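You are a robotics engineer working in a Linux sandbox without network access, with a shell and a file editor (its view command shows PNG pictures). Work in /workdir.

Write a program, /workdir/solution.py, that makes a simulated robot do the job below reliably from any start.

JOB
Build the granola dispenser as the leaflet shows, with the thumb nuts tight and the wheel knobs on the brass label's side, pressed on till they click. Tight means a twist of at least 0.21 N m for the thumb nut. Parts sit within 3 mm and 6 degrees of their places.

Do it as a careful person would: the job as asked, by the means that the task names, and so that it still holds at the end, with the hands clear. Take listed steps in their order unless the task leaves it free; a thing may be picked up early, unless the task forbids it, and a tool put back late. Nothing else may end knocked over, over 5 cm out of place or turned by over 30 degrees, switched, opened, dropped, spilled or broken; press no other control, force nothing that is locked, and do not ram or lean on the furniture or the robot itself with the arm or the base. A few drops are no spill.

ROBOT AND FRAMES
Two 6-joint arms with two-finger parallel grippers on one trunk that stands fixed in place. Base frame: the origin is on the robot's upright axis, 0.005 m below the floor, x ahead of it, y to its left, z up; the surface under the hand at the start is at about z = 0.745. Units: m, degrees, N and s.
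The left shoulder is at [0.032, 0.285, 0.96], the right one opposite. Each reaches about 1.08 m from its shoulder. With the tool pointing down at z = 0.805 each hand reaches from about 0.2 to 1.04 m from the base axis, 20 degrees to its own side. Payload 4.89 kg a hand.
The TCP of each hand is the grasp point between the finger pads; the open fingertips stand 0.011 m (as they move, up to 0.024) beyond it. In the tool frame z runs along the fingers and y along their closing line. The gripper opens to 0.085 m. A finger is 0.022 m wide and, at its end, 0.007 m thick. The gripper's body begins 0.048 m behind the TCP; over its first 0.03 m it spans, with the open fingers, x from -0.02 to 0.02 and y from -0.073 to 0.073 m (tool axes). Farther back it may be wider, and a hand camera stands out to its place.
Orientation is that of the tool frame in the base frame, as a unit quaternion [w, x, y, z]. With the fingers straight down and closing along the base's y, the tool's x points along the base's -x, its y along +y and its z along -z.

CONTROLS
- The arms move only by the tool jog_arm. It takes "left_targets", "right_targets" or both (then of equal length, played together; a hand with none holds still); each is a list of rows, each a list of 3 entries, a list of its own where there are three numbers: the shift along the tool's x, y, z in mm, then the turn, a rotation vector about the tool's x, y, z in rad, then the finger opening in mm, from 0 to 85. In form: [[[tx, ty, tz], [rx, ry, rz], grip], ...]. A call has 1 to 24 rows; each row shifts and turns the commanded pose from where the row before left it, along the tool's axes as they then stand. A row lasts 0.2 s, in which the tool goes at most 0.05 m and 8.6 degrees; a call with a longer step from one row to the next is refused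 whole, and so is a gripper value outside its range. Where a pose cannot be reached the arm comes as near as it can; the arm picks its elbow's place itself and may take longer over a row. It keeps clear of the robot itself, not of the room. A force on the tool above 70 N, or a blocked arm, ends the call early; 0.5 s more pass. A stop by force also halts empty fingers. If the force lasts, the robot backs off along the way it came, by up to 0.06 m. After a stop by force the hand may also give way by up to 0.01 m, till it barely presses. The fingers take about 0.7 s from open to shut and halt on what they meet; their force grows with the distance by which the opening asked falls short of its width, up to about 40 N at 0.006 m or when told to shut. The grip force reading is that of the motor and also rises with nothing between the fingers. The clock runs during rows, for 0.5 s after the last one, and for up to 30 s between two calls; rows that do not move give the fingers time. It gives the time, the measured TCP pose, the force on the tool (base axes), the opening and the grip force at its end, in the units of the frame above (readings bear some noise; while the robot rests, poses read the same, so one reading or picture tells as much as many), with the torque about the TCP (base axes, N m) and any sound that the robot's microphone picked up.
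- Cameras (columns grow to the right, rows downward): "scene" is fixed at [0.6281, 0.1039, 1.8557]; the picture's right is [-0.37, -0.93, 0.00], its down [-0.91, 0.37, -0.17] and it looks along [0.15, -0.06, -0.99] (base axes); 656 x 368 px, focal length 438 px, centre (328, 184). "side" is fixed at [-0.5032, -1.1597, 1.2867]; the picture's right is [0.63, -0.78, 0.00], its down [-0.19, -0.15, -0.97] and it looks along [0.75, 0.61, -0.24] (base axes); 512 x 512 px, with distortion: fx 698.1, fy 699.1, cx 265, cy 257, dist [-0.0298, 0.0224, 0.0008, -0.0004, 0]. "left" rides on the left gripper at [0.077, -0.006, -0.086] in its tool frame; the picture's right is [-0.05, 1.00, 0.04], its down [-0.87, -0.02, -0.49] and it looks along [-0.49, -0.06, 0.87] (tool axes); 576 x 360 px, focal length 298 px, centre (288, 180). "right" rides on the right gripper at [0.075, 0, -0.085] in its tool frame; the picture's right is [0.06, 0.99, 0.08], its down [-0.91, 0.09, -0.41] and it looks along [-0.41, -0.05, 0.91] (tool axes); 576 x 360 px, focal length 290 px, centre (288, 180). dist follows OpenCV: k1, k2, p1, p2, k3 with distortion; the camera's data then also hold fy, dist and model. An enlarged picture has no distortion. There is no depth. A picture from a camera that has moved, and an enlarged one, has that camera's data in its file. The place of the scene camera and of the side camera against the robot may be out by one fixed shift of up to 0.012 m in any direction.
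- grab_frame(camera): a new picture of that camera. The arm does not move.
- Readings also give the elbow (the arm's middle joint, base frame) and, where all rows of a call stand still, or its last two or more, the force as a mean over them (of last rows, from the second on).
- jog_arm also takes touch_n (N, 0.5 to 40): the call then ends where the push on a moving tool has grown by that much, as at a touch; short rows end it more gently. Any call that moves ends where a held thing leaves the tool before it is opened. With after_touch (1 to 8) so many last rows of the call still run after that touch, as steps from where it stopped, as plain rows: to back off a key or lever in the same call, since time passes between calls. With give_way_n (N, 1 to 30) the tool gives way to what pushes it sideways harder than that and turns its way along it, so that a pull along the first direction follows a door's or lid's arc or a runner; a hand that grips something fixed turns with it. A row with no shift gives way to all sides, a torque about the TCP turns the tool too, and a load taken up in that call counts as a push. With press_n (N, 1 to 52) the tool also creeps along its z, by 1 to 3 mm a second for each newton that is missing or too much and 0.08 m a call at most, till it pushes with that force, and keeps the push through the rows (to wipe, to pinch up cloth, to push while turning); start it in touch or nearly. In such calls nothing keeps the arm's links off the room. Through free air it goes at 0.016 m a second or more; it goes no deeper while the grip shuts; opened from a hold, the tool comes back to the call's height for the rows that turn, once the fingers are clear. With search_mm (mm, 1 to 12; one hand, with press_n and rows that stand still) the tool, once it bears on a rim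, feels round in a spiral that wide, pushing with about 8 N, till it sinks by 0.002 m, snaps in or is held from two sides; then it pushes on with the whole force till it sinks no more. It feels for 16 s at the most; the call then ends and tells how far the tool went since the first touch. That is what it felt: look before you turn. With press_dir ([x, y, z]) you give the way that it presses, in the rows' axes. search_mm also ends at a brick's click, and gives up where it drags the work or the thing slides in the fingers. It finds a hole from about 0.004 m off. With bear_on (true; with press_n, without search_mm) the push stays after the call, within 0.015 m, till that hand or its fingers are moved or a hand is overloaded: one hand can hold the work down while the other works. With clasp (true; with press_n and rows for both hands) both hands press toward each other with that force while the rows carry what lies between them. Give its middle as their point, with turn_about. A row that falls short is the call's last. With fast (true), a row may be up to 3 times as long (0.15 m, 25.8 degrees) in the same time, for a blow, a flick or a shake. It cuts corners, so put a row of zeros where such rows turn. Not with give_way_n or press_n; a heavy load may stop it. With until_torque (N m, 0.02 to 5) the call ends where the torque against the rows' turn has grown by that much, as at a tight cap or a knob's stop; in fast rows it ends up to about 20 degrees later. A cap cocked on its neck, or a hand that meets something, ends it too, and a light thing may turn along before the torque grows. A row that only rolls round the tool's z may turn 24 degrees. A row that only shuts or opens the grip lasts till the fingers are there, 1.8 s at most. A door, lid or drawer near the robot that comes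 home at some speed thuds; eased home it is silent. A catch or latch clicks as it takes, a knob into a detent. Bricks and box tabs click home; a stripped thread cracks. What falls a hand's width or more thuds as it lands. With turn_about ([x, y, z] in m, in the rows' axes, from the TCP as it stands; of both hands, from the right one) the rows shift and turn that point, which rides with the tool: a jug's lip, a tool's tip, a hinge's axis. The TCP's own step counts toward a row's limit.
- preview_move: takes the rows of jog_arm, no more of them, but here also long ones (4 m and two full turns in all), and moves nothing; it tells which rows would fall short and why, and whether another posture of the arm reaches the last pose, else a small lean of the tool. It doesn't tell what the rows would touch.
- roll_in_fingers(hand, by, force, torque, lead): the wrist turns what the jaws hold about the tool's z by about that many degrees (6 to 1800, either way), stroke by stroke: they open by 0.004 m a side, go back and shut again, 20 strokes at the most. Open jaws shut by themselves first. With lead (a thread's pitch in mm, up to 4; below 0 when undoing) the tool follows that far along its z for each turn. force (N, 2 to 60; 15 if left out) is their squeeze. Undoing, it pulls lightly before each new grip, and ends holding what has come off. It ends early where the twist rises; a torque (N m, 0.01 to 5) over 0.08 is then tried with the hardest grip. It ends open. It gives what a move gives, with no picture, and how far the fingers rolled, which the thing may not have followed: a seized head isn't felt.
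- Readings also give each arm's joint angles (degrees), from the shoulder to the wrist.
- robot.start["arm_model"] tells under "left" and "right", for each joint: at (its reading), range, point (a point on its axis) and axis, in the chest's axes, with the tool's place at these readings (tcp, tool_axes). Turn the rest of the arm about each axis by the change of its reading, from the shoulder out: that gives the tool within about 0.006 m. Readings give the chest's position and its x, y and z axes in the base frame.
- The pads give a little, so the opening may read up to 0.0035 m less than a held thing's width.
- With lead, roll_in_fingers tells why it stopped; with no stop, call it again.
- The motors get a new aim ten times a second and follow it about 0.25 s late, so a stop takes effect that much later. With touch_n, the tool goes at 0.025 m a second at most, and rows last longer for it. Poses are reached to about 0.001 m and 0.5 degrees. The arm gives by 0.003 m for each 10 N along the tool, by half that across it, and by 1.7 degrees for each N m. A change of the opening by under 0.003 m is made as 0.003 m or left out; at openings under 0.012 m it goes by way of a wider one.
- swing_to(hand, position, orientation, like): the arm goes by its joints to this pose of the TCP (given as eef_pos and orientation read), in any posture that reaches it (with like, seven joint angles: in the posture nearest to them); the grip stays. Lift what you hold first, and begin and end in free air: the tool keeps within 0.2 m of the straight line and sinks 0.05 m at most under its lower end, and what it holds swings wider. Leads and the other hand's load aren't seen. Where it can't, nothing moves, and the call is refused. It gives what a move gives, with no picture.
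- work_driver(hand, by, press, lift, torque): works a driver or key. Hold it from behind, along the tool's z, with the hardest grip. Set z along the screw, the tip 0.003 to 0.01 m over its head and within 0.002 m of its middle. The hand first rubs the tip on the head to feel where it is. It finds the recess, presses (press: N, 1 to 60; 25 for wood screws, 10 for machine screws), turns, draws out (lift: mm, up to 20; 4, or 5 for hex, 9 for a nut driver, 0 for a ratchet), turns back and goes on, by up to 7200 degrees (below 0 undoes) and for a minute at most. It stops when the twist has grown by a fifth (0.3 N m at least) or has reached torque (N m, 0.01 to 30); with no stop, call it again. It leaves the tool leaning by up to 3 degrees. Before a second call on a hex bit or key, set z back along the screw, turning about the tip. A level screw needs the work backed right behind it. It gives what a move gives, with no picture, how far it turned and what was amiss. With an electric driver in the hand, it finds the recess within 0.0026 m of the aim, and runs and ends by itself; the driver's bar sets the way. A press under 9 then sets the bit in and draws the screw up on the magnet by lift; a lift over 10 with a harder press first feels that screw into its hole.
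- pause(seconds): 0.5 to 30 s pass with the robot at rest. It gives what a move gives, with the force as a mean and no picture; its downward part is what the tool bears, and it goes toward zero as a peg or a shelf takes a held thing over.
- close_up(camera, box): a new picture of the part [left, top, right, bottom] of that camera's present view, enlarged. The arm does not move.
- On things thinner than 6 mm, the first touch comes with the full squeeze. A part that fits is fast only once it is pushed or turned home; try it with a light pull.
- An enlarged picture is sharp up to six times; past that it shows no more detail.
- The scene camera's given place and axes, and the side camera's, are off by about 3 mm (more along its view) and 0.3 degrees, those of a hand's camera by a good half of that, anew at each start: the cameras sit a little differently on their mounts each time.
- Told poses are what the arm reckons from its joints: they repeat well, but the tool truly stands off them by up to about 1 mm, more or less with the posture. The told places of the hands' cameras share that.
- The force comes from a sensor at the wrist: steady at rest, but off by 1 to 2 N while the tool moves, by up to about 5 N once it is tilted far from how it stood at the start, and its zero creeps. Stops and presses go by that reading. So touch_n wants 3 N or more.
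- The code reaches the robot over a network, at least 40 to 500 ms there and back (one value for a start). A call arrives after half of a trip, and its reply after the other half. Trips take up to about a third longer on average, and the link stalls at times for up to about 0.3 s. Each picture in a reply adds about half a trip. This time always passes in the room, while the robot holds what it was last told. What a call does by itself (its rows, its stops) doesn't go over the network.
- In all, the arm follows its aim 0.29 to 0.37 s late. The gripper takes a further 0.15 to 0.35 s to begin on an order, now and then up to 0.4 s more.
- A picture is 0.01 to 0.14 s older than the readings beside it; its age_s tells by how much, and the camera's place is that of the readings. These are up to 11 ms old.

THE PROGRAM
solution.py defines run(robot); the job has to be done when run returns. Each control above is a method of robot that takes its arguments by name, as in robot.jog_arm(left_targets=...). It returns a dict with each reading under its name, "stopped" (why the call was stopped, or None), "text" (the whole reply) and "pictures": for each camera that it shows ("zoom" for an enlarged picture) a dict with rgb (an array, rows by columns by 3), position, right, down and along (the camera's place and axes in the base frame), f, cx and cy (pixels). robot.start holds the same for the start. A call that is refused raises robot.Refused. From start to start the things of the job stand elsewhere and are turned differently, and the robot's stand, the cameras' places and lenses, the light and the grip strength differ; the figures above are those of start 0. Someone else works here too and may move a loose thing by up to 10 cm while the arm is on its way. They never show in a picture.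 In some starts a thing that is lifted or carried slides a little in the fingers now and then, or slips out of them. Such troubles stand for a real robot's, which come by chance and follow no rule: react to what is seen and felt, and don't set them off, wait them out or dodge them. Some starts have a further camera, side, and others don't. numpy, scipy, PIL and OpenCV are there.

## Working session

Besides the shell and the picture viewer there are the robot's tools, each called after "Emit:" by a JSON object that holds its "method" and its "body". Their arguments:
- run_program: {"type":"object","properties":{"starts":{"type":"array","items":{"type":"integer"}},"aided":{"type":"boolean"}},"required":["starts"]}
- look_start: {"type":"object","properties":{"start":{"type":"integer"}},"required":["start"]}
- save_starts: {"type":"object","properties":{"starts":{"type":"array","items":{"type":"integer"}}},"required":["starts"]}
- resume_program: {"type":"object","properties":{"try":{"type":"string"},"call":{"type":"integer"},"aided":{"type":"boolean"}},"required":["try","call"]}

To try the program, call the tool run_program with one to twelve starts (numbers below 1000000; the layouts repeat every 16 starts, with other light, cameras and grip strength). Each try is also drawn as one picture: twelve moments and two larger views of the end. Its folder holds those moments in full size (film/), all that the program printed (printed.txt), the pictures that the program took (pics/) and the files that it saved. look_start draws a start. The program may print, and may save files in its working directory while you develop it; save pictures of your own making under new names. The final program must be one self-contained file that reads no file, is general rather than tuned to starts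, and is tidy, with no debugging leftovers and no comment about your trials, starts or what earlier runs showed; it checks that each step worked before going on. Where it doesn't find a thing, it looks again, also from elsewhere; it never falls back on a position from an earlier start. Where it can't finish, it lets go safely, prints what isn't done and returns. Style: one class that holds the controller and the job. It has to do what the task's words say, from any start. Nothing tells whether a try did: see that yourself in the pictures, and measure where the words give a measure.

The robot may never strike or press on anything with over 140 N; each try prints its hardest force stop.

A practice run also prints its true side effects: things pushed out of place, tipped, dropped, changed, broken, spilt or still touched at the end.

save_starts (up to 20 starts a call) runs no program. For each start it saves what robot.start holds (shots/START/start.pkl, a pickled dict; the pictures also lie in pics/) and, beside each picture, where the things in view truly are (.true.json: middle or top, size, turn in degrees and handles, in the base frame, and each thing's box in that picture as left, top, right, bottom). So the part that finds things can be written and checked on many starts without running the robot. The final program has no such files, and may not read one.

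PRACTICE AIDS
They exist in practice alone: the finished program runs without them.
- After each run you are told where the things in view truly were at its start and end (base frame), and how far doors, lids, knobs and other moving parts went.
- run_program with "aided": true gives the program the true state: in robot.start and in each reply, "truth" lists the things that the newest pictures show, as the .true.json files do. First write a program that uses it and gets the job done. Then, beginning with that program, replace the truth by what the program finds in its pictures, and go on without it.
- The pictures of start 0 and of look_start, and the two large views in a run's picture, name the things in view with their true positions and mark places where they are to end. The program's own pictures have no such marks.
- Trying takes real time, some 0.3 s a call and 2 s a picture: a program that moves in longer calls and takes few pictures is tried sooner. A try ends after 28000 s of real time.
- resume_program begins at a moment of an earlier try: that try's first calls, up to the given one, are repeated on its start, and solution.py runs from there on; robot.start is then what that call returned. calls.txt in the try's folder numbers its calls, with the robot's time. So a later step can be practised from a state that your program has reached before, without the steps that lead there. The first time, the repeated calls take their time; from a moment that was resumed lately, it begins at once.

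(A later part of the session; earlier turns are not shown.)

```bash
cd /workdir && for f in dev/harness.py dev/full.py dev/sab.py dev/ri.py dev/kin.py dev/kall.sh dev/ed.py dev/lg.sh dev/ctx.sh dev/exs.py dev/stable.py dev/off.py; do echo "=== $f"; cat $f; done; ls runs | tail -20
```

```text
=== dev/harness.py


# ---- development harness ----
import pickle, time, base64, zlib, os
np.set_printoptions(precision=2, suppress=True, linewidth=170)
KINDS = {'granola dispenser base':'base','bridge plate':'bridge','crumb dish':'dish','thumb nut':'nut','granola chute':'chute','portion wheel':'wheel','wheel knob':'knob','granola hopper':'hopper','hopper lid':'lid'}
STD = ('time_s','eef_pos','orientation','ft_force','moment','gripper_width','grasp_force','joint angles','elbow','chest ','mean force','joints allow')
class Proxy:
    def __init__(s, robot, n0=0):
        s.r = robot; s.start = robot.start; s.Refused = robot.Refused; s.n = n0; s.log = open('log.txt', 'w'); s.rec = []; s.truth = None
    def __getattr__(s, name):
        def f(**kw):
            s.n += 1
            try: r = getattr(s.r, name)(**kw)
            except s.Refused as e:
                print(s.n, name, 'REFUSED', e, file=s.log, flush=True); raise
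            if r.get('pictures') and r.get('truth'): s.truth = r['truth']
            hs = [h for h in HANDS if h + '_targets' in kw or kw.get('hand') == h]
            d = {k: (len(v) if k.endswith('targets') else (np.round(v, 2).tolist() if isinstance(v, (list, float)) else v)) for k, v in kw.items()}
            extra = ' | '.join(l for l in r['text'].split('\n') if not any(k in l for k in STD))
            print(s.n, name, d, r.get('time_s', ''), *[f"{h[0]} {r[h+'_eef_pos']} F{r[h+'_ft_force']} M{r[h+'_moment']} w{r[h+'_gripper_width']} g{r[h+'_grasp_force']}" for h in hs if h + '_eef_pos' in r], extra, file=s.log, flush=True)
            return r
        return f
def wrap(degrees, period=360.0):
    return (degrees + period / 2) % period - period / 2


def pp(T):
    return f"[{T[0,3]*1000:.1f} {T[1,3]*1000:.1f} {T[2,3]*1000:.1f} | " + ' '.join(f'{a:.2f}' for a in Rotation.from_matrix(T[:3,:3]).as_euler('xyz', degrees=True)) + ']'
import builtins, warnings
warnings.filterwarnings('ignore')
LOG = [None]
def print(*a, **k):
    builtins.print(*a, **k)
    if 'file' not in k and LOG[0]: builtins.print('   #', *a, file=LOG[0], flush=True)
def note(*a):
    if LOG[0]: builtins.print('   #', *a, file=LOG[0], flush=True)
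class Dev(DispenserBuilder):
    def __init__(self, robot, state=None):
        if state:
            self.__dict__.update(pickle.loads(zlib.decompress(base64.b64decode(state))))
            for l in self.lenses.values(): l['rgb'] = np.zeros(l['rgb'])
            self.robot = Proxy(robot, self.ncall)
            if getattr(self, 'backdrop', None) is not None: self.backdrop = cv2.imdecode(self.backdrop, 1).astype(np.float32)
            self.edges = {kind: creases(shape, 1.6 * MM) for kind, shape in DRAWINGS.items()}
            self.corners = {kind: creases(shape, 7 * MM)[0] for kind, shape in BODIES.items()}
            LOG[0] = self.robot.log
        else:
            p = Proxy(robot); LOG[0] = p.log
            super().__init__(p)
        self.nfit = 0
    def checkpoint(self, tag):
        d = {k: v for k, v in self.__dict__.items() if k not in ('robot', 'edges', 'corners')}
        d['state'] = {k: v for k, v in self.state.items() if k not in ('pictures', 'truth')}
        d['lenses'] = {c: dict(l, rgb=l['rgb'].shape) for c, l in self.lenses.items()}
        d['ncall'] = self.robot.n
        if self.backdrop is not None: d['backdrop'] = cv2.imencode('.jpg', self.backdrop.round().astype(np.uint8), [1, 90])[1]
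        open(f'ck_{self.robot.n:04d}.txt', 'wb').write(base64.b64encode(zlib.compress(pickle.dumps(d))))
        note('checkpoint', self.robot.n, tag)
    def snap(self, camera, points=None):
        v = super().snap(camera, points); v.n = self.robot.n; return v
    verbose = False
    def refine(self, views, kind, pose, spread, screens=(), *a, **k):
        out = super().refine(views, kind, pose, spread, screens, *a, **k)
        if self.verbose or kind == 'pads': self.show(views[0], kind, *out, screens)
        return out
    def locate(self, view, kind, pose, reach, swing, screens=(), **k):
        out = super().locate(view, kind, pose, reach, swing, screens, **k)
        if hasattr(view, 'n'):
            pickle.dump((view.n, kind, pose, reach, swing, [(next(i for i, s in enumerate([*DRAWINGS.values(), *BODIES.values()]) if s is sh), P) for sh, P in screens], k, view.pose, [P for _, P in view.screens], [self.width(h) for h in HANDS], out), open('looks.pkl', 'ab'))
            self.show(view, kind, out[0], out[1], screens)
        return out
    def look_in_hand(self, hand):
        self.verbose = True
        try: super().look_in_hand(hand)
        finally: self.verbose = False
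    def show(self, v, kind, pose, share, screens):
        T = inv(v.pose) @ self.sized(pose); im = np.clip(v.image[:, :, ::-1], 0, 255).astype(np.uint8).copy()
        p, a = self.outline(v, kind, v.pose @ T, screens)
        for u in self.pixels(v, carry(T, p))[::2]: cv2.circle(im, tuple((u * 16).astype(int).tolist()), 12, (255, 0, 255), -1, cv2.LINE_AA, 4)
        cv2.putText(im, f'{kind} {share:.2f}', (3, 28), 0, 0.5, (0, 255, 255), 1)
        self.nfit += 1
        cv2.imwrite(f'f_{v.n:04d}_{self.nfit:03d}_{kind}.jpg', im)
        note('fit', kind, [v.n], 'share %.2f' % share, pp(pose))
    def from_truth(self, truth):
        self.things = []
        base = [t for t in truth if 'base' in t['name']][0]
        self.table = base['foot_top_z'][0]; self.scale = base['size'][0] / 0.294
        for t in truth:
            k = KINDS[t['name']]
            P = shift(*t['centre'][:2], self.table) @ turn('z', t['yaw']) @ self.at(0, 8.8 if k == 'wheel' else 0, RESTING[k])
            self.things.append(SimpleNamespace(kind=k, pose=P, side=0 if k == 'base' else None, lost=False, in_hand=None))
    def find_true(self, thing):
        for h in HANDS: self.park(h)
        truth = self.call('grab_frame', camera='scene')['truth']
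        t = min((t for t in truth if KINDS[t['name']] == thing.kind), key=lambda t: np.linalg.norm(t['centre'][:2] - thing.pose[:2, 3]))
        print('  refound', t, 'was', pp(thing.pose))
        thing.pose = shift(*t['centre'][:2], self.table) @ turn('z', t['yaw']) @ self.at(0, 8.8 if thing.kind == 'wheel' else 0, RESTING[thing.kind]); thing.lost = False
=== dev/full.py
class Full(Dev):
    def attempt(self, step, *a):
        ok = super().attempt(step, *a)
        note('STEP', step.__name__, a, ok, self.state['time_s'], 'cpu', round(time.process_time()))
        self.checkpoint(f'{step.__name__} {a}')
        return ok
def run(robot):
    d = Full(robot, STATE)
    if STATE:
        d.survey = d.read_label = lambda: True
        d.survey.__name__ = 'skip'
    d.build()
=== dev/sab.py
class Full(Dev):
    def attempt(self, step, *a):
        ok = super().attempt(step, *a)
        note('STEP', step.__name__, a, ok, self.state['time_s'], 'cpu', round(time.process_time()))
        self.checkpoint(f'{step.__name__} {a}')
        return ok
import random
class Sab(Full):
    """test only: lets parts fall now and then"""
    def jog(self, hand, poses, still=0, **o):
        t = self.held[hand]; poses = list(poses)
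        if t is not None and len(poses) >= 12 and not o and not hasattr(t, 'tried'):
            t.tried = True
            rng = random.Random(int(self.tool(hand)[0, 3] * 1e4))
            if rng.random() < {'nut': .8, 'knob': .8, 'dish': .5, 'lid': .5}.get(t.kind, 0):
                k = rng.randint(7, min(16, len(poses) - 3))
                super().jog(hand, poses[:k])
                self.held[hand] = None; self.opening[hand] = min(.085, self.width(hand) + .012)
                super().jog(hand, poses[k:k + 3])
                t.pose, t.lost = self.tool(hand) @ t.in_hand, True
                raise RuntimeError(f'TEST drop {t.kind} {t.pose[2, 3] - self.table:.2f}')
        return super().jog(hand, poses, still, **o)
def run(robot):
    d = Sab(robot, STATE)
    if STATE:
        d.survey = d.read_label = lambda: True
        d.survey.__name__ = 'skip'
    d.build()
=== dev/ri.py
exec(open('/workdir/dev/off.py').read())
cv2.setNumThreads(1)
def note(*a): pass
k=sys.argv[1]; rng=np.random.default_rng(1)
for run in sys.argv[2:]:
  d=load(sorted(glob.glob(f'runs/024_start{run}/ck*'))[{'knob':12,'dish':1}.get(k,5)])
  for rest in list(d.rests(k))[-2:]:
    if rest[2,2]>.9: continue
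    for t in d.loose(k):
        P=t.pose; t.pose=shift(*P[:3,3])@turn('z',rng.uniform(0,360))@rest; t0=time.time(); s=[]
        for i in range(4):
            pl=d.cheapest(d.rightings(t),1)
            if not pl: s.append('NONE'); break
            p=pl[0]; a=round(angle_between(p.leave.pose[:3,2],UP)); s.append(f"{p.take.hand[0]}{p.take.hold.tilt}/{p.take.hold.cost:.0f}>{a}:{p.cost:.1f}")
            t.pose=shift(z=-.004)@p.leave.pose
            if a==0 or (a==70 and k in('dish','lid')): break
        builtins.print(run,k,round(angle_between(rest[:3,2],UP)),P[:2,3],' '.join(s),'t',round(time.time()-t0),flush=True)
        t.pose=P
=== dev/kin.py
exec(open('/workdir/dev/off.py').read())
from reach import things
cv2.setNumThreads(1)
OUT=[]
def note(*a):
    if a[0]=='plan cost': OUT.append(f"{a[2][0]}{a[4]}:{a[1]:.1f}{'' if a[-1] else 'S'}")
    if a[0]=='move over' and not OUT[-1].endswith('S'): OUT.append(f'{a[3][0]}{a[5]}:{a[2]:.1f}M')
    if a[0]=='draw': OUT.append('DRAW '+a[1]+' %.3f>%.3f t%d'%a[2:])
def print(*a,**k): OUT.append('!!'+' '.join(map(str,a)))
class Kin(DispenserBuilder):
    def __init__(self,s):
        st=pickle.load(open(f'shots/{s}/start.pkl','rb')); r=FakeRobot(); r.start=st; r.Refused=KeyboardInterrupt
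        self.P={}; self.J={}; self.W={h:0.085 for h in HANDS}; self.state=st
        for h in HANDS: self.P[h]=DispenserBuilder.tool(self,h); self.J[h]=DispenserBuilder.joints(self,h)
        super().__init__(r); self.from_truth(things(s)); self.rows=0; self.want=0
        self.bounds=ConvexHull(np.concatenate([carry(self.sized(t.pose),self.corners[t.kind]) for t in self.things])[:,:2]).equations
        L=SimpleNamespace(kind='leaflet',pose=None,side=None,lost=True); self.find(self.view('scene',st['pictures']['scene']),L); self.things.append(L); L.lost=False
    def tool(self,h): return self.P[h]
    def joints(self,h): return self.J[h]
    def width(self,h): return self.W[h]
    def jog(self,h,poses,still=0,**o):
        for p in poses:
            j=arm_joints(h,p); self.rows+=1
            if j is None:
                if 'IK' not in OUT[-1:]: OUT.append('IK')
            else: self.J[h]=j
            self.P[h]=self.aim[h]=p
        self.W[h]=self.opening[h] or self.want
        if self.opening[h]==0.055: self.clicks+=1; self.W[h]=0.08
        return dict(stopped=None,text='')
    def pick(self,t,g): self.want=g.hold.width; super().pick(t,g)
    def look_at(self,h,t,*a):
        lens=self.lenses[h]
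        v=SimpleNamespace(pose=self.tool(h)@self.mount[h],f=lens['f'],centre=np.array([lens['cx'],lens['cy']]),size=np.array([576,360]),screens=[(finger_screen(self.width(h)),self.tool(h))])
        n=len(self.outline(v,t.kind,self.sized(t.pose),self.screens(t))[0])
        if n<45: OUT.append(f'({t.kind} {n}pts)')
        return True
    def look_in_hand(self,h): pass
    def insert(self,h,seat): self.advance(h,seat,self.short(h,seat)); return True
    slip_on=work_down=insert
    def screw_on(self,h,seat):
        self.insert(h,seat); j=self.J[h].copy(); m=1
        for a in range(-170,171,20):
            j[5]=a; b=arm_balls(h,j,0.04)[32:]; m=min(m,self.room_around(b,self.standing()))
        if m<0.03: OUT.append('sweep %.3f'%m)
        return True
    def set_down(self,h,pose):
        t=self.held[h]; self.travel(h,shift(z=0.025)@pose@inv(t.in_hand)); self.advance(h,shift(),0.025); self.release(h,pose)
if __name__=='__main__':
  for s in eval(sys.argv[1]):
    k=Kin(s); t0=time.time(); OUT.clear()
    for h in HANDS: k.park(h)
    for st in k.steps():
        if not st[0].startswith('sec'): OUT.append('|'+st[0].replace('first ','')[:2])
        try:
            for _ in range(4):
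                if st[1](*st[2:]): break
            else: OUT.append('LOOP'); break
        except RuntimeError as e: OUT.append('FAIL '+str(e)); break
    builtins.print(s,' '.join(OUT),'rows',k.rows,'t',round(time.time()-t0),flush=True)
=== dev/kall.sh
cd /workdir; export OMP_NUM_THREADS=1; (timeout 570 python3 dev/kin.py "range(0,16,2)" > /tmp/k0 2>&1 & timeout 570 python3 dev/kin.py "range(1,16,2)" > /tmp/k1 2>&1; wait); cat /tmp/k0 /tmp/k1 | sort -n | sed 's/ 0.0 | 0.00 0.00//; s/|ma |/|/g'
=== dev/ed.py
def sub(path, old, new, count=1):
    p='/workdir/'+path; s=open(p).read()
    assert old in s, ('missing', old[:60])
    assert count!=1 or s.count(old)==1, ('ambiguous', old[:60])
    open(p,'w').write(s.replace(old,new))
def between(path, a, b, new):
    p='/workdir/'+path; s=open(p).read()
    i=s.index(a); j=s.index(b,i+1) if b else len(s)
    open(p,'w').write(s[:i]+new+s[j:])
=== dev/lg.sh
#!/bin/bash
# usage: lg.sh run from to
awk -v a=${2:-0} -v b=${3:-99999} '/^[0-9]/{n=$1} n>=a&&n<=b' /workdir/runs/$1/log.txt | sed "s/'left_targets'/L/; s/'right_targets'/R/; s/ x \[.*//; s/jog_arm //; s/the force on the tool changed by as much as was asked/TOUCH/; s/; the commanded pose now lies on the row's line, as far along as the tool got/ (line)/; s/ (\(left\|right\) hand)//; s/{'camera': //; s/'//g" | cut -c1-${W:-260}
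=== dev/ctx.sh
#!/bin/bash
# ctx.sh run pattern before after [max]
grep -v "close_up\|travel miss\|grab_frame\|checkpoint" /workdir/runs/$1/log.txt | grep -m${5:-9} -B$3 -A$4 "$2" | sed "s/'left_targets'/L/; s/'right_targets'/R/; s/ x \[.*//; s/jog_arm //; s/the force on the tool changed.*/TOUCH/; s/; the commanded pose.*//; s/ M\[[^]]*\]//; s/ (\(left\|right\) hand)//; s/'//g" | cut -c1-${W:-170}
=== dev/exs.py
"""all logged examinations: evidence per point and colour"""
exec(open('/workdir/dev/off.py').read())
exec(open('/workdir/dev/sp.py').read().split("if __name__")[0])
def events(run):
    pf=pic_files(run); shots=[]; n=0; w={'left':.085,'right':.085}
    for l in open(run+'/log.txt'):
        m=re.match(r'(\d+) (\w+)',l)
        if m:
            n=int(m[1])
            if m[2] in('close_up','grab_frame'): shots.append(n)
            m=re.search(r' ([lr]) \[.* w([0-9.]+) g',l)
            if m: w['left' if m[1]=='l' else 'right']=float(m[2])
        m=re.search(r'# examined (\w+) (\S+) (\d) \[(.*)\|(.*)\]',l)
        if m and int(m[3])>1:
            P=shift(*np.array(m[4].split(),float)/1000); P[:3,:3]=Rotation.from_euler('xyz',np.array(m[5].split(),float),degrees=True).as_matrix()
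            cks=[c for c in sorted(glob.glob(run+'/ck*')) if int(c[-8:-4])<n]
            if cks: yield n,m[1],float(m[2]),P,[pf[s] for s in shots[-int(m[3]):]],cks[-1],dict(w)
if __name__=='__main__':
  rows=[]
  for run in sorted(glob.glob('/workdir/runs/02[89]_*')+glob.glob('/workdir/runs/0[3-9]*')):
    if not os.path.exists(run+'/log.txt'): continue
    seen=set()
    for n,k,ev,P,pics,ck,w in events(run):
        key=(k,*np.round(P[:3,3]*100).tolist())
        if ev<20 or key in seen: continue
        seen.add(key); d=load(ck)
        for h in HANDS: d.state[h+'_gripper_width']=w[h]
        d.things=[t for t in d.things if t.kind!=k or t.side is not None]
        V=[d.view(c,picture(f)) for c,f in pics]; th=SimpleNamespace(kind=k,pose=P)
        W=[d.trace(v,inv(v.pose)@d.sized(P),*d.outline(v,k,d.sized(P),d.screens(th)),1.5)[2] for v in V]
        rows.append((k,round(float(np.concatenate(W).mean()),2),f"{run[-12:].replace('_start','_').strip('/s')}@{n} ev{ev:.0f}/{len(d.edges[k][0])}={ev/len(d.edges[k][0]):.2f} t{angle_between(P[:3,2],UP):.0f}",' '.join(f'{x.mean():.2f}' for x in W).replace('0.','.'),'c %.2f'%max(d.coloured(v,k,P) for v in V)))
  for r in sorted(rows): builtins.print(*r)
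=== dev/stable.py
exec(open('/workdir/dev/off.py').read())
import collections
rng=np.random.default_rng(0)
for k in GRIPS:
    sh=BODIES[k] if k=='hopper' else DRAWINGS[k]
    P=creases(sh,1.5*MM)[0]
    if k=='hopper': P=np.array([(a*x,b*y,z) for x,y,z in((30.5,25.5,0),(30.5,25.5,14),(47,29,45),(47,29,118)) for a in(-1,1) for b in(-1,1)])*MM
    G=rng.uniform(P.min(0),P.max(0),(60000,3)); com=G[inside(sh,G)].mean(0) if k!='hopper' else np.array([0,0,.06])
    P=P[ConvexHull(P).vertices]-com
    D=unit(rng.normal(size=(600,3)))
    for step in [.25]*3+[.1]*30+[.03]*40+[.01]*30:
        T=unit(D[:,None]+step*rng.normal(size=(len(D),12,3))*(np.arange(12)>0)[:,None]/1.7); h=(T@P.T).max(2); D=T[np.arange(len(D)),h.argmin(1)]
    if k=='wheel': C=collections.Counter(int(round(np.degrees(np.arcsin(d[1]))/6)*6) for d in D)
    else: C=collections.Counter((int(round(angle_between(-d,UP)/6)*6),'' if k in ROUND or abs(d[2])>.98 else 'xy'[int(abs(d[0])>abs(d[1]))]) for d in D)
    builtins.print(k,[(a,round(n/6)) for a,n in C.most_common() if n>5])
=== dev/off.py
"""offline access to the program's code and a run's pictures"""
import glob, json, re, sys
src = ''.join(open(f).read() for f in sorted(glob.glob('/workdir/src/*.py'))) + open('/workdir/dev/harness.py').read()
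exec(compile(src, 'prog', 'exec'))
class Refused(Exception): pass
class FakeRobot:
    start = {}; Refused = Exception
def load(ck):
    import os; cwd = os.getcwd(); os.makedirs('/tmp/off', exist_ok=True); st = open(ck).read(); os.chdir('/tmp/off')
    d = Dev(FakeRobot(), st); LOG[0] = None; os.chdir(cwd); d.__class__ = DispenserBuilder
    return d
def pic_files(run):
    calls = [l.split() for l in open(run + '/log.txt') if re.match(r'\d+ (close_up|grab_frame)', l)]
    files = sorted((f for f in glob.glob(run + '/pics/*.png') if not f.split('/')[-1].startswith('000')), key=lambda f: int(f.split('/')[-1].split('_')[0]))
    return {int(c[0]): (c[3].strip("',}"), f) for c, f in zip(calls[::-1], files[::-1])}
def picture(f):
    p = json.load(open(f[:-4] + '.json')); p['rgb'] = cv2.imread(f)[:, :, ::-1]; return p
def survey(run):
    S = pickle.load(open(run + '/survey.pkl', 'rb')); d = load(sorted(glob.glob(run + '/ck*'))[0]); d.from_truth(S['truth'])
    V = {k: SimpleNamespace(**dict(v, levels={}, image=cv2.imdecode(v['image'], 1).astype(np.float32))) for k, v in S['views'].items()}
    return d, V
def bgr(im): return np.clip(im[:, :, ::-1], 0, 255).astype(np.uint8).copy()
sys.path.insert(0, '/workdir/dev')
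from mont import mont
DispenserBuilder.from_truth = Dev.from_truth
def unpack(v): return SimpleNamespace(**dict(v, levels={}, image=cv2.imdecode(v['image'], 1).astype(np.float32)))
def drop(run):
    S = pickle.load(open(run + '/drop.pkl', 'rb')); d = load(sorted(glob.glob(run + '/ck*'))[-1])
    return d, S
038_start126
039_start119
040_start119
041_start115
042_start119
043_start115
044_start115
045_start115
046_start115
047_start119
048_start119
049_start119
050_start119
051_start115
052_start115
052_start117
052_start119
052_start127
052_start128
052_start129
```

```bash
cd /workdir && cp -r src dev/src_052 && (time python3 dev/exs.py) 2>&1 | tail -100
```

```text
bridge 0.73 029_83@157 ev1152/1340=0.86 t0 .67 .76 .78 c 1.00
bridge 0.76 029_83@190 ev1233/1340=0.92 t0 .71 .77 .81 c 1.00
bridge 0.82 029_86@129 ev1397/1340=1.04 t1 .78 .87 .83 c 1.00
bridge 0.83 028_77@102 ev1418/1340=1.06 t0 .81 .88 .81 c 1.00
bridge 0.83 029_87@125 ev1364/1340=1.02 t0 .84 .86 .80 c 1.00
bridge 0.84 028_79@116 ev1424/1340=1.06 t1 .81 .83 .87 c 1.00
chute 0.67 052_128@225 ev628/1116=0.56 t1 .54 .78 .74 c 1.00
chute 0.7 029_90@305 ev623/1116=0.56 t90 .65 .77 .69 c 1.00
chute 0.72 029_90@227 ev656/1116=0.59 t89 .70 .75 .72 c 1.00
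chute 0.73 033_102@232 ev712/1116=0.64 t0 .73 .75 .71 c 1.00
chute 0.74 029_84@259 ev799/1116=0.72 t0 .77 .75 .71 c 1.00
chute 0.76 052_115@222 ev680/1116=0.61 t1 .82 .78 .70 c 1.00
chute 0.77 029_85@223 ev758/1116=0.68 t0 .77 .79 .74 c 1.00
chute 0.77 037_112@244 ev559/1116=0.50 t90 .77 .77 .78 c 1.00
chute 0.77 037_112@295 ev773/1116=0.69 t0 .76 .78 .77 c 1.00
chute 0.79 037_109@199 ev838/1116=0.75 t0 .78 .76 .82 c 1.00
dish 0.72 028_71@229 ev723/752=0.96 t0 .66 .72 .77 c 1.00
dish 0.72 052_129@87 ev726/752=0.97 t2 .76 .80 .62 c 1.00
dish 0.75 033_96@97 ev800/752=1.06 t1 .77 .81 .68 c 1.00
dish 0.78 029_84@75 ev833/752=1.11 t1 .76 .84 .74 c 1.00
dish 0.78 037_112@116 ev848/752=1.13 t1 .76 .80 .77 c 1.00
dish 0.79 033_93@92 ev830/752=1.10 t1 .77 .83 .77 c 1.00
dish 0.81 033_100@108 ev864/752=1.15 t1 .81 .83 .79 c 1.00
dish 0.81 037_108@88 ev857/752=1.14 t1 .76 .86 .80 c 1.00
dish 0.82 028_81@64 ev911/752=1.21 t0 .82 .85 .78 c 1.00
dish 0.84 028_81@153 ev891/752=1.18 t5 .81 .87 .84 c 1.00
hopper 0.31 052_127@270 ev138/1244=0.11 t90 .31 .38 .26 c 1.00
hopper 0.31 052_127@583 ev130/1244=0.10 t100 .48 .20 .22 c 0.23
hopper 0.32 052_127@518 ev120/1244=0.10 t97 .47 .23 .21 c 0.24
hopper 0.32 052_127@625 ev142/1244=0.11 t81 .34 .20 .40 c 0.12
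hopper 0.33 052_127@524 ev141/1244=0.11 t82 .33 .22 .41 c 0.46
hopper 0.33 052_127@619 ev125/1244=0.10 t98 .45 .24 .25 c 0.20
hopper 0.34 052_127@560 ev156/1244=0.13 t94 .37 .36 .28 c 1.00
hopper 0.36 052_127@553 ev192/1244=0.15 t76 .36 .26 .44 c 0.01
hopper 0.51 028_77@373 ev635/1244=0.51 t89 .55 .48 .49 c 1.00
hopper 0.52 029_82@594 ev678/1244=0.55 t83 .50 .53 .53 c 1.00
hopper 0.53 029_72@451 ev675/1244=0.54 t90 .52 .49 .56 c 1.00
hopper 0.53 029_87@370 ev703/1244=0.57 t89 .53 .50 .55 c 1.00
hopper 0.56 052_127@447 ev797/1244=0.64 t90 .57 .53 .59 c 1.00
hopper 0.62 029_82@633 ev1130/1244=0.91 t0 .60 .57 .69 c 1.00
hopper 0.67 052_127@486 ev1267/1244=1.02 t0 .64 .66 .71 c 1.00
hopper 0.68 028_77@404 ev1300/1244=1.05 t0 .65 .70 .68 c 1.00
hopper 0.68 029_87@424 ev1307/1244=1.05 t0 .65 .69 .70 c 1.00
hopper 0.69 033_97@526 ev1136/1244=0.91 t0 .69 .72 .68 c 1.00
hopper 0.7 029_72@490 ev1367/1244=1.10 t1 .70 .67 .73 c 1.00
knob 0.35 052_129@837 ev20/258=0.08 t61 .35 .19 .52 c 1.00
knob 0.37 052_129@1011 ev21/258=0.08 t62 .34 .22 .55 c 1.00
knob 0.38 052_129@1192 ev23/258=0.09 t63 .39 .21 .56 c 1.00
knob 0.68 052_129@393 ev243/258=0.94 t180 .79 .77 .48 c 1.00
knob 0.69 052_129@530 ev170/258=0.66 t60 .80 .83 .42 c 0.02
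knob 0.72 052_129@503 ev155/258=0.60 t2 .85 .80 .51 c 1.00
knob 0.76 052_129@430 ev190/258=0.74 t89 .81 .80 .65 c 1.00
knob 0.76 052_129@467 ev207/258=0.80 t60 .68 .87 .72 c 0.32
knob 0.77 033_97@352 ev237/258=0.92 t90 .70 .81 .84 c 1.00
knob 0.78 033_97@386 ev171/258=0.66 t2 .82 .83 .69 c 1.00
knob 0.8 037_113@355 ev316/258=1.22 t180 .81 .79 .79 c 1.00
knob 0.84 037_113@427 ev197/258=0.76 t0 .85 .82 .86 c 1.00
knob 0.85 037_113@391 ev230/258=0.89 t60 .83 .85 .89 c 1.00
knob 0.87 037_112@403 ev202/258=0.78 t0 .88 .85 .87 c 1.00
lid 0.72 028_78@459 ev361/904=0.40 t180 .67 .77 c 1.00
lid 0.73 033_97@580 ev559/904=0.62 t2 .73 .76 .70 c 1.00
lid 0.74 028_78@500 ev541/904=0.60 t1 .76 .76 .71 c 1.00
nut 0.58 029_82@254 ev166/226=0.73 t180 .58 .58 .56 c 1.00
nut 0.59 037_114@193 ev127/226=0.56 t0 .72 .69 .35 c 1.00
nut 0.68 037_114@288 ev177/226=0.78 t90 .69 .66 .68 c 1.00
nut 0.7 029_82@292 ev186/226=0.82 t90 .69 .67 .72 c 1.00
nut 0.74 037_105@219 ev174/226=0.77 t2 .77 .75 .70 c 1.00
nut 0.74 037_110@211 ev177/226=0.78 t0 .75 .74 .74 c 1.00
nut 0.74 037_114@327 ev177/226=0.78 t1 .76 .66 .79 c 1.00
nut 0.75 029_82@330 ev181/226=0.80 t0 .78 .68 .77 c 1.00
nut 0.76 037_114@233 ev187/226=0.83 t0 .78 .71 .80 c 1.00
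nut 0.77 029_72@166 ev189/226=0.84 t1 .82 .80 .70 c 1.00
nut 0.77 037_105@252 ev186/226=0.82 t1 .81 .67 .81 c 1.00
wheel 0.68 052_129@319 ev285/544=0.52 t1 .73 .73 .59 c 1.00
wheel 0.71 028_70@244 ev455/544=0.84 t1 .70 .78 .66 c 1.00

real	0m17.229s
user	0m16.144s
sys	0m0.809s
```

```bash
cd /workdir && for r in 127 129; do echo == $r; grep "#" runs/052_start$r/log.txt | grep -v "fit \|checkpoint\|look \|miss\|in hand" | tail -42 | cut -c1-150; ls runs/052_start$r | grep ck_ | tail -3; done
```

```text
== 127
   # suspect 0.14 [ 0.66 -0.16  0.77]
   # suspect 0.13 [0.78 0.16 0.8 ]
   # rests [21, 14, 107]
   # examined hopper 121 3 [833.3 129.7 871.8 | 132.85 79.06 29.83]
   # rests [11, 109, 0]
   # examined hopper 192 3 [797.7 75.1 865.9 | 75.87 -0.10 81.05]
   # rests [0, 0, 122]
   # examined hopper 156 3 [840.9 177.4 796.4 | 108.75 78.53 22.35]
   # Trying again: no arm can bring a hopper to its place.
   # spot hopper 0.04
   # suspect 0.31 [0.79 0.11 0.79]
   # suspect 0.29 [0.84 0.1  0.79]
   # suspect 0.27 [0.84 0.15 0.79]
   # suspect 0.16 [0.85 0.2  0.77]
   # suspect 0.15 [0.96 0.12 0.79]
   # suspect 0.14 [ 0.66 -0.16  0.77]
   # suspect 0.14 [0.78 0.16 0.8 ]
   # suspect 0.13 [ 0.65 -0.22  0.77]
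   # rests [23, 0, 114]
   # examined hopper 130 3 [835.4 129.6 878.6 | 169.55 79.41 65.71]
   # rests [8, 40, 0]
   # examined hopper 124 3 [794.9 68.7 879.1 | 81.42 -6.78 84.58]
   # rests [0, 6, 115]
   # examined hopper 145 3 [842.0 177.9 798.9 | -119.65 78.44 154.68]
   # Trying again: no arm can bring a hopper to its place.
   # spot hopper 0.04
   # suspect 0.31 [0.79 0.11 0.79]
   # suspect 0.29 [0.84 0.1  0.79]
   # suspect 0.28 [0.84 0.15 0.79]
   # suspect 0.16 [0.85 0.2  0.77]
   # suspect 0.15 [0.96 0.12 0.79]
   # suspect 0.14 [0.78 0.16 0.8 ]
   # suspect 0.14 [ 0.66 -0.16  0.77]
   # suspect 0.13 [ 0.65 -0.22  0.77]
   # rests [25, 20, 119]
   # examined hopper 125 3 [835.4 130.3 874.7 | 131.45 77.78 27.50]
   # rests [7, 41, 0]
   # examined hopper 142 3 [795.0 66.2 878.2 | 81.35 -8.81 86.05]
   # rests [0, 0, 75]
   # examined hopper 158 3 [841.1 177.9 800.1 | -122.88 79.23 152.03]
   # STEP add ('hopper', -1) False 2270.6 cpu 598
   # Not done: first hopper, second hopper, first lid, second lid.
ck_0372.txt
ck_0419.txt
ck_0632.txt
== 129
   # rests [0, 0, 0, 0]
   # examined knob 0 3 [1134.1 613.7 721.1 | -4.14 0.10 -0.01]
   # rests [0, 0, 0, 0]
   # examined knob 0 3 [1171.7 589.7 732.9 | 0.82 -5.56 -0.08]
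   # spot knob 0.0
   # suspect 0.17 [ 1.11 -0.61  0.76]
   # suspect 0.13 [ 1.06 -0.47  0.76]
   # rests [0, 0, 0, 0]
   # examined knob 0 3 [1106.7 -618.2 762.8 | 3.76 -5.50 -0.20]
   # rests [0, 0, 0, 0]
   # examined knob 0 3 [1068.8 -478.4 729.8 | 5.04 -0.07 0.00]
   # spot knob 0.12
   # suspect 0.35 [0.98 0.66 0.76]
   # suspect 0.3 [0.94 0.66 0.76]
   # suspect 0.29 [0.89 0.66 0.76]
   # suspect 0.28 [1.21 0.65 0.75]
   # suspect 0.28 [1.02 0.7  0.75]
   # suspect 0.27 [1.04 0.76 0.75]
   # suspect 0.27 [0.83 0.67 0.75]
   # suspect 0.26 [0.97 0.74 0.75]
   # suspect 0.17 [0.78 0.77 0.75]
   # rests [0, 0, 0, 0]
   # examined knob 0 3 [977.8 666.9 728.4 | 58.19 -3.28 85.54]
   # rests [0, 0, 0, 0]
   # examined knob 0 3 [951.8 670.4 717.5 | 2.71 -10.79 -0.96]
   # rests [0, 1, 0, 0]
   # examined knob 8 3 [910.3 684.8 745.0 | 66.50 -9.18 -1.94]
   # spot knob 0.11
   # suspect 0.34 [ 0.91 -0.68  0.76]
   # suspect 0.3 [ 0.79 -0.67  0.76]
   # suspect 0.3 [ 0.87 -0.67  0.76]
   # suspect 0.2 [ 0.88 -0.74  0.75]
   # suspect 0.17 [ 0.83 -0.67  0.75]
   # suspect 0.17 [ 0.91 -0.65  0.76]
   # rests [0, 19, 0, 0]
   # examined knob 20 3 [905.6 -698.0 741.1 | 61.46 -4.37 176.42]
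   # rests [0, 8, 0, 0]
   # examined knob 9 3 [806.8 -687.7 741.7 | 62.52 -12.20 -179.89]
   # rests [2, 11, 0, 0]
   # examined knob 14 3 [875.2 -694.8 741.5 | 62.46 -4.42 176.25]
   # STEP fit_knob ('knob', -1) False 5327.8 cpu 874
   # Not done: first knob, second knob, making ready for the hopper, first hopper, second hopper, first lid, second lid.
ck_0339.txt
ck_0360.txt
ck_1889.txt
```

```bash
cd /workdir && cat dev/pics.py; W=150 dev/lg.sh 052_start127 484 560 | grep -v "close_up {*scene\|scene" | head -90; cat runs/052_start127/printed.txt | tail; ls runs/052_start127 | grep -v "^f_\|ck_"
```

```text
"""pics.py run out cols call... : montage of the pictures taken by these calls"""
exec(open('/workdir/dev/off.py').read())
run='/workdir/runs/'+sys.argv[1]; pf=pic_files(run); ims=[]
for a in sys.argv[4:]:
    lo,hi=map(int,(a.split('-')*2)[:2])
    for n in sorted(pf):
        if lo<=n<=hi:
            im=cv2.imread(pf[n][1]); cv2.putText(im,f'{n} {pf[n][0]}',(3,14),0,0.5,(0,255,255),1); ims.append(im)
cv2.imwrite(sys.argv[2],mont(ims,int(sys.argv[3])))
484 close_up left, box: [136, 24, 462, 228]}  1.76 times; it has an f, cx and cy of its own
485 {L: 13, touch_n: 12} 1640.0 l [0.6205, -0.0087, 0.9604] F[0.3, 0.9, 0.8] M[-0.11, 0.08, -0.04] w0.0852 g0.1 
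486 close_up left, box: [146, 41, 428, 217]}  2.04 times; it has an f, cx and cy of its own
   # rests [1267, 3, 2]
   # examined hopper 1267 3 [663.0 21.6 738.4 | -0.21 -0.06 119.96]
   # plan cost 1.28 left tilt -20 w 0.058 hopper direct True
487 {L: 10} 1674.2 l [0.9227, 0.1718, 0.925] F[0.0, 1.6, 0.1] M[-0.21, 0.03, -0.06] w0.0724 g0.1 
488 {L: 3, touch_n: 12} 1675.9 l [0.9226, 0.1713, 0.9252] F[0.0, 1.4, 0.8] M[-0.19, 0.08, -0.03] w0.0724 g0.0 
489 close_up left, box: [115, 33, 452, 244]}  1.71 times; it has an f, cx and cy of its own
   # fit hopper [489] share 0.85 [953.5 161.2 738.5 | 0.00 -0.01 -16.39]
   # look hopper moved [2.6 -0.6 0.5 | 0.00 -0.01 0.08]
490 {L: 3} 1678.5 l [0.9359, 0.1653, 0.8926] F[0.2, 1.6, 0.5] M[-0.21, 0.1, -0.04] w0.0724 g0.1 
491 {L: 10, touch_n: 5} 1681.6 l [0.9516, 0.1619, 0.8507] F[0.0, 1.4, 1.4] M[-0.16, 0.1, -0.04] w0.0724 g0.0 
492 close_up left, box: [54, 39, 529, 336]}  1.21 times; it has an f, cx and cy of its own
   # fit hopper [492] share 0.78 [953.4 161.1 738.7 | 0.00 -0.02 -16.40]
   # look hopper moved [-0.0 -0.1 0.1 | -0.00 -0.01 -0.01]
493 {L: 2} 1685.2 l [0.9515, 0.1618, 0.8509] F[-0.3, 1.7, 1.3] M[-0.23, 0.05, -0.05] w0.058 g46.5 
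   # width 0.058 0.05806841833637855
494 {L: 13} 1688.8 l [0.7712, 0.1028, 0.9674] F[0.1, 1.6, 0.5] M[-0.19, 0.11, -0.01] w0.0028 g1.6 stopped in row 9: the held thing left the tool; the 
495 pause {seconds: 0.5} 1690.2 
   # Trying again: the hopper slipped out of the fingers.
496 {L: 24} 1696.2 l [0.3921, 0.7326, 1.0855] F[0.1, 0.6, 0.8] M[-0.06, 0.01, 0.03] w0.0 g33.4 
497 {L: 5} 1698.2 l [0.2701, 0.74, 1.0812] F[-0.2, 1.2, 1.0] M[-0.15, -0.01, 0.01] w0.0 g34.1 
498 {L: 3, touch_n: 12} 1699.9 l [0.2701, 0.7397, 1.0802] F[-0.1, 0.6, 0.8] M[-0.08, 0.0, 0.04] w0.0 g34.3 
   # spot hopper 0.04
   # suspect 0.31 [0.79 0.11 0.79]
   # suspect 0.29 [0.84 0.1  0.79]
   # suspect 0.28 [0.84 0.15 0.79]
   # suspect 0.18 [0.94 0.12 0.77]
   # suspect 0.16 [0.85 0.2  0.77]
   # suspect 0.14 [0.78 0.16 0.8 ]
   # suspect 0.13 [ 0.66 -0.16  0.77]
511 {L: 24} 1718.7 l [0.7823, 0.2968, 1.0638] F[0.2, 1.9, 0.5] M[-0.23, 0.09, 0.01] w0.0 g33.5 
512 {L: 4} 1720.8 l [0.7904, 0.1295, 1.0364] F[0.2, 1.4, 0.2] M[-0.19, 0.08, 0.01] w0.0 g33.6 
513 {L: 3, touch_n: 12} 1722.5 l [0.7889, 0.1286, 1.0347] F[0.5, 1.3, 0.6] M[-0.14, 0.12, 0.02] w0.0 g33.6 
514 close_up left, box: [118, 3, 450, 210]}  1.74 times; it has an f, cx and cy of its own
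515 {L: 13, touch_n: 12} 1726.9 l [0.7929, 0.0752, 1.042] F[-0.4, 1.3, 1.1] M[-0.19, -0.03, 0.02] w0.0 g34.0 
516 close_up left, box: [148, 22, 452, 212]}  1.89 times; it has an f, cx and cy of its own
517 {L: 13, touch_n: 12} 1731.2 l [0.7636, 0.0442, 1.0354] F[0.0, 1.3, 0.7] M[-0.17, 0.05, -0.04] w0.0 g33.7 
518 close_up left, box: [151, 36, 430, 211]}  2.06 times; it has an f, cx and cy of its own
   # rests [25, 18, 71]
   # examined hopper 120 3 [831.6 129.5 871.9 | 131.41 78.81 29.45]
519 {L: 22, touch_n: 12} 1767.6 l [0.8335, 0.1214, 1.0297] F[0.8, 1.2, 0.1] M[-0.18, 0.14, 0.0] w0.0 g34.2 
520 close_up left, box: [163, 39, 431, 206]}  2.15 times; it has an f, cx and cy of its own
521 {L: 13, touch_n: 12} 1772.0 l [0.838, 0.069, 1.0365] F[-0.2, 1.5, 1.0] M[-0.19, 0.03, -0.01] w0.0 g33.6 
522 close_up left, box: [116, 16, 461, 232]}  1.67 times; it has an f, cx and cy of its own
523 {L: 13, touch_n: 12} 1776.3 l [0.8103, 0.0384, 1.0294] F[-0.5, 2.3, 0.5] M[-0.31, -0.01, -0.1] w0.0 g34.2 
524 close_up left, box: [127, 14, 458, 221]}  1.74 times; it has an f, cx and cy of its own
   # rests [16, 38, 0]
   # examined hopper 141 3 [794.9 69.3 880.0 | 81.43 -7.80 85.43]
   # Trying again: no arm can bring a hopper to its place.
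525 {L: 24} 1812.8 l [0.4917, 0.7199, 1.1154] F[-0.7, 1.2, 1.0] M[-0.16, -0.13, -0.01] w0.0 g34.0 
526 {L: 10} 1816.0 l [0.268, 0.7393, 1.0798] F[0.2, 1.2, 0.9] M[-0.16, 0.08, 0.02] w0.0 g34.5 
527 {L: 3, touch_n: 12} 1817.7 l [0.2704, 0.7399, 1.0799] F[-0.2, 1.5, 0.8] M[-0.2, -0.02, 0.02] w0.0 g33.8 
   # spot hopper 0.04
   # suspect 0.31 [0.79 0.11 0.79]
   # suspect 0.28 [0.84 0.1  0.79]
   # suspect 0.28 [0.84 0.15 0.79]
   # suspect 0.16 [0.85 0.2  0.77]
   # suspect 0.15 [0.96 0.12 0.79]
   # suspect 0.14 [ 0.66 -0.16  0.77]
   # suspect 0.13 [0.78 0.16 0.8 ]
540 {L: 24} 1836.2 l [0.7815, 0.2954, 1.0607] F[0.5, 1.9, 0.3] M[-0.28, 0.13, 0.01] w0.0 g33.5 
541 {L: 4} 1839.0 l [0.7903, 0.1295, 1.0336] F[0.3, 1.5, 0.4] M[-0.21, 0.1, 0.03] w0.0 g33.0 
542 {L: 3, touch_n: 12} 1841.7 l [0.7883, 0.1269, 1.0342] F[0.4, 1.8, 0.1] M[-0.23, 0.11, 0.02] w0.0 g34.1 
543 close_up left, box: [119, 1, 453, 210]}  1.72 times; it has an f, cx and cy of its own
544 {L: 13, touch_n: 12} 1846.1 l [0.792, 0.0745, 1.0417] F[0.1, 1.6, 1.1] M[-0.22, 0.05, 0.0] w0.0 g33.9 
545 close_up left, box: [148, 22, 452, 212]}  1.89 times; it has an f, cx and cy of its own
546 {L: 13, touch_n: 12} 1850.4 l [0.7641, 0.0438, 1.0346] F[-0.4, 1.9, 1.2] M[-0.27, 0.03, -0.09] w0.0 g33.8 
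547 close_up left, box: [151, 36, 432, 211]}  2.05 times; it has an f, cx and cy of its own
   # rests [21, 14, 107]
   # examined hopper 121 3 [833.3 129.7 871.8 | 132.85 79.06 29.83]
548 {L: 22, touch_n: 12} 1886.8 l [0.8331, 0.1219, 1.0298] F[-0.5, 0.8, 0.9] M[-0.06, -0.02, 0.07] w0.0 g33.4 
549 close_up left, box: [164, 40, 430, 207]}  2.16 times; it has an f, cx and cy of its own
550 {L: 13, touch_n: 12} 1891.1 l [0.838, 0.0685, 1.0372] F[-0.2, 1.7, 0.4] M[-0.24, 0.03, 0.0] w0.0 g33.6 
551 close_up left, box: [116, 15, 461, 230]}  1.67 times; it has an f, cx and cy of its own
552 {L: 13, touch_n: 12} 1895.6 l [0.8103, 0.0381, 1.0301] F[-0.3, 1.8, 1.1] M[-0.24, 0.02, -0.08] w0.0 g33.8 
553 close_up left, box: [127, 15, 456, 221]}  1.75 times; it has an f, cx and cy of its own
   # rests [11, 109, 0]
   # examined hopper 192 3 [797.7 75.1 865.9 | 75.87 -0.10 81.05]
554 {L: 17} 1930.7 l [0.8294, 0.1921, 0.9632] F[0.6, 1.6, 0.6] M[-0.17, 0.12, -0.02] w0.0 g33.7 
555 {L: 3, touch_n: 12} 1932.4 l [0.829, 0.192, 0.962] F[0.3, 1.4, 0.5] M[-0.15, 0.08, -0.01] w0.0 g33.7 
556 close_up left, box: [154, 35, 435, 210]}  2.05 times; it has an f, cx and cy of its own
557 {L: 13, touch_n: 12} 1937.5 l [0.8656, 0.1296, 0.9677] F[-0.5, 1.7, 1.3] M[-0.22, -0.08, 0.03] w0.0 g33.4 
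558 close_up left, box: [111, 11, 468, 234]}  1.61 times; it has an f, cx and cy of its own
559 {L: 13, touch_n: 12} 1941.9 l [0.8123, 0.1061, 0.9629] F[-0.7, 2.7, 1.0] M[-0.37, -0.05, -0.14] w0.0 g34.0 
560 close_up left, box: [132, 22, 449, 220]}  1.82 times; it has an f, cx and cy of its own
   # rests [0, 0, 122]
   # examined hopper 156 3 [840.9 177.4 796.4 | 108.75 78.53 22.35]
   # Trying again: no arm can bring a hopper to its place.
Trying again: the hopper slipped out of the fingers.
Trying again: the hopper isn't where it was.
Trying again: the hopper slipped out of the fingers.
Trying again: no arm can bring a hopper to its place.
Trying again: no arm can bring a hopper to its place.
Trying again: no arm can bring a hopper to its place.
Not done: first hopper, second hopper, first lid, second lid.
calls.txt
film
film.png
log.txt
looks.pkl
pics
printed.txt
solution.py
```

```bash
cd /workdir && python3 dev/pics.py 052_start127 v/a1.png 3 514-524 556-560
```

```text
(no output)
```

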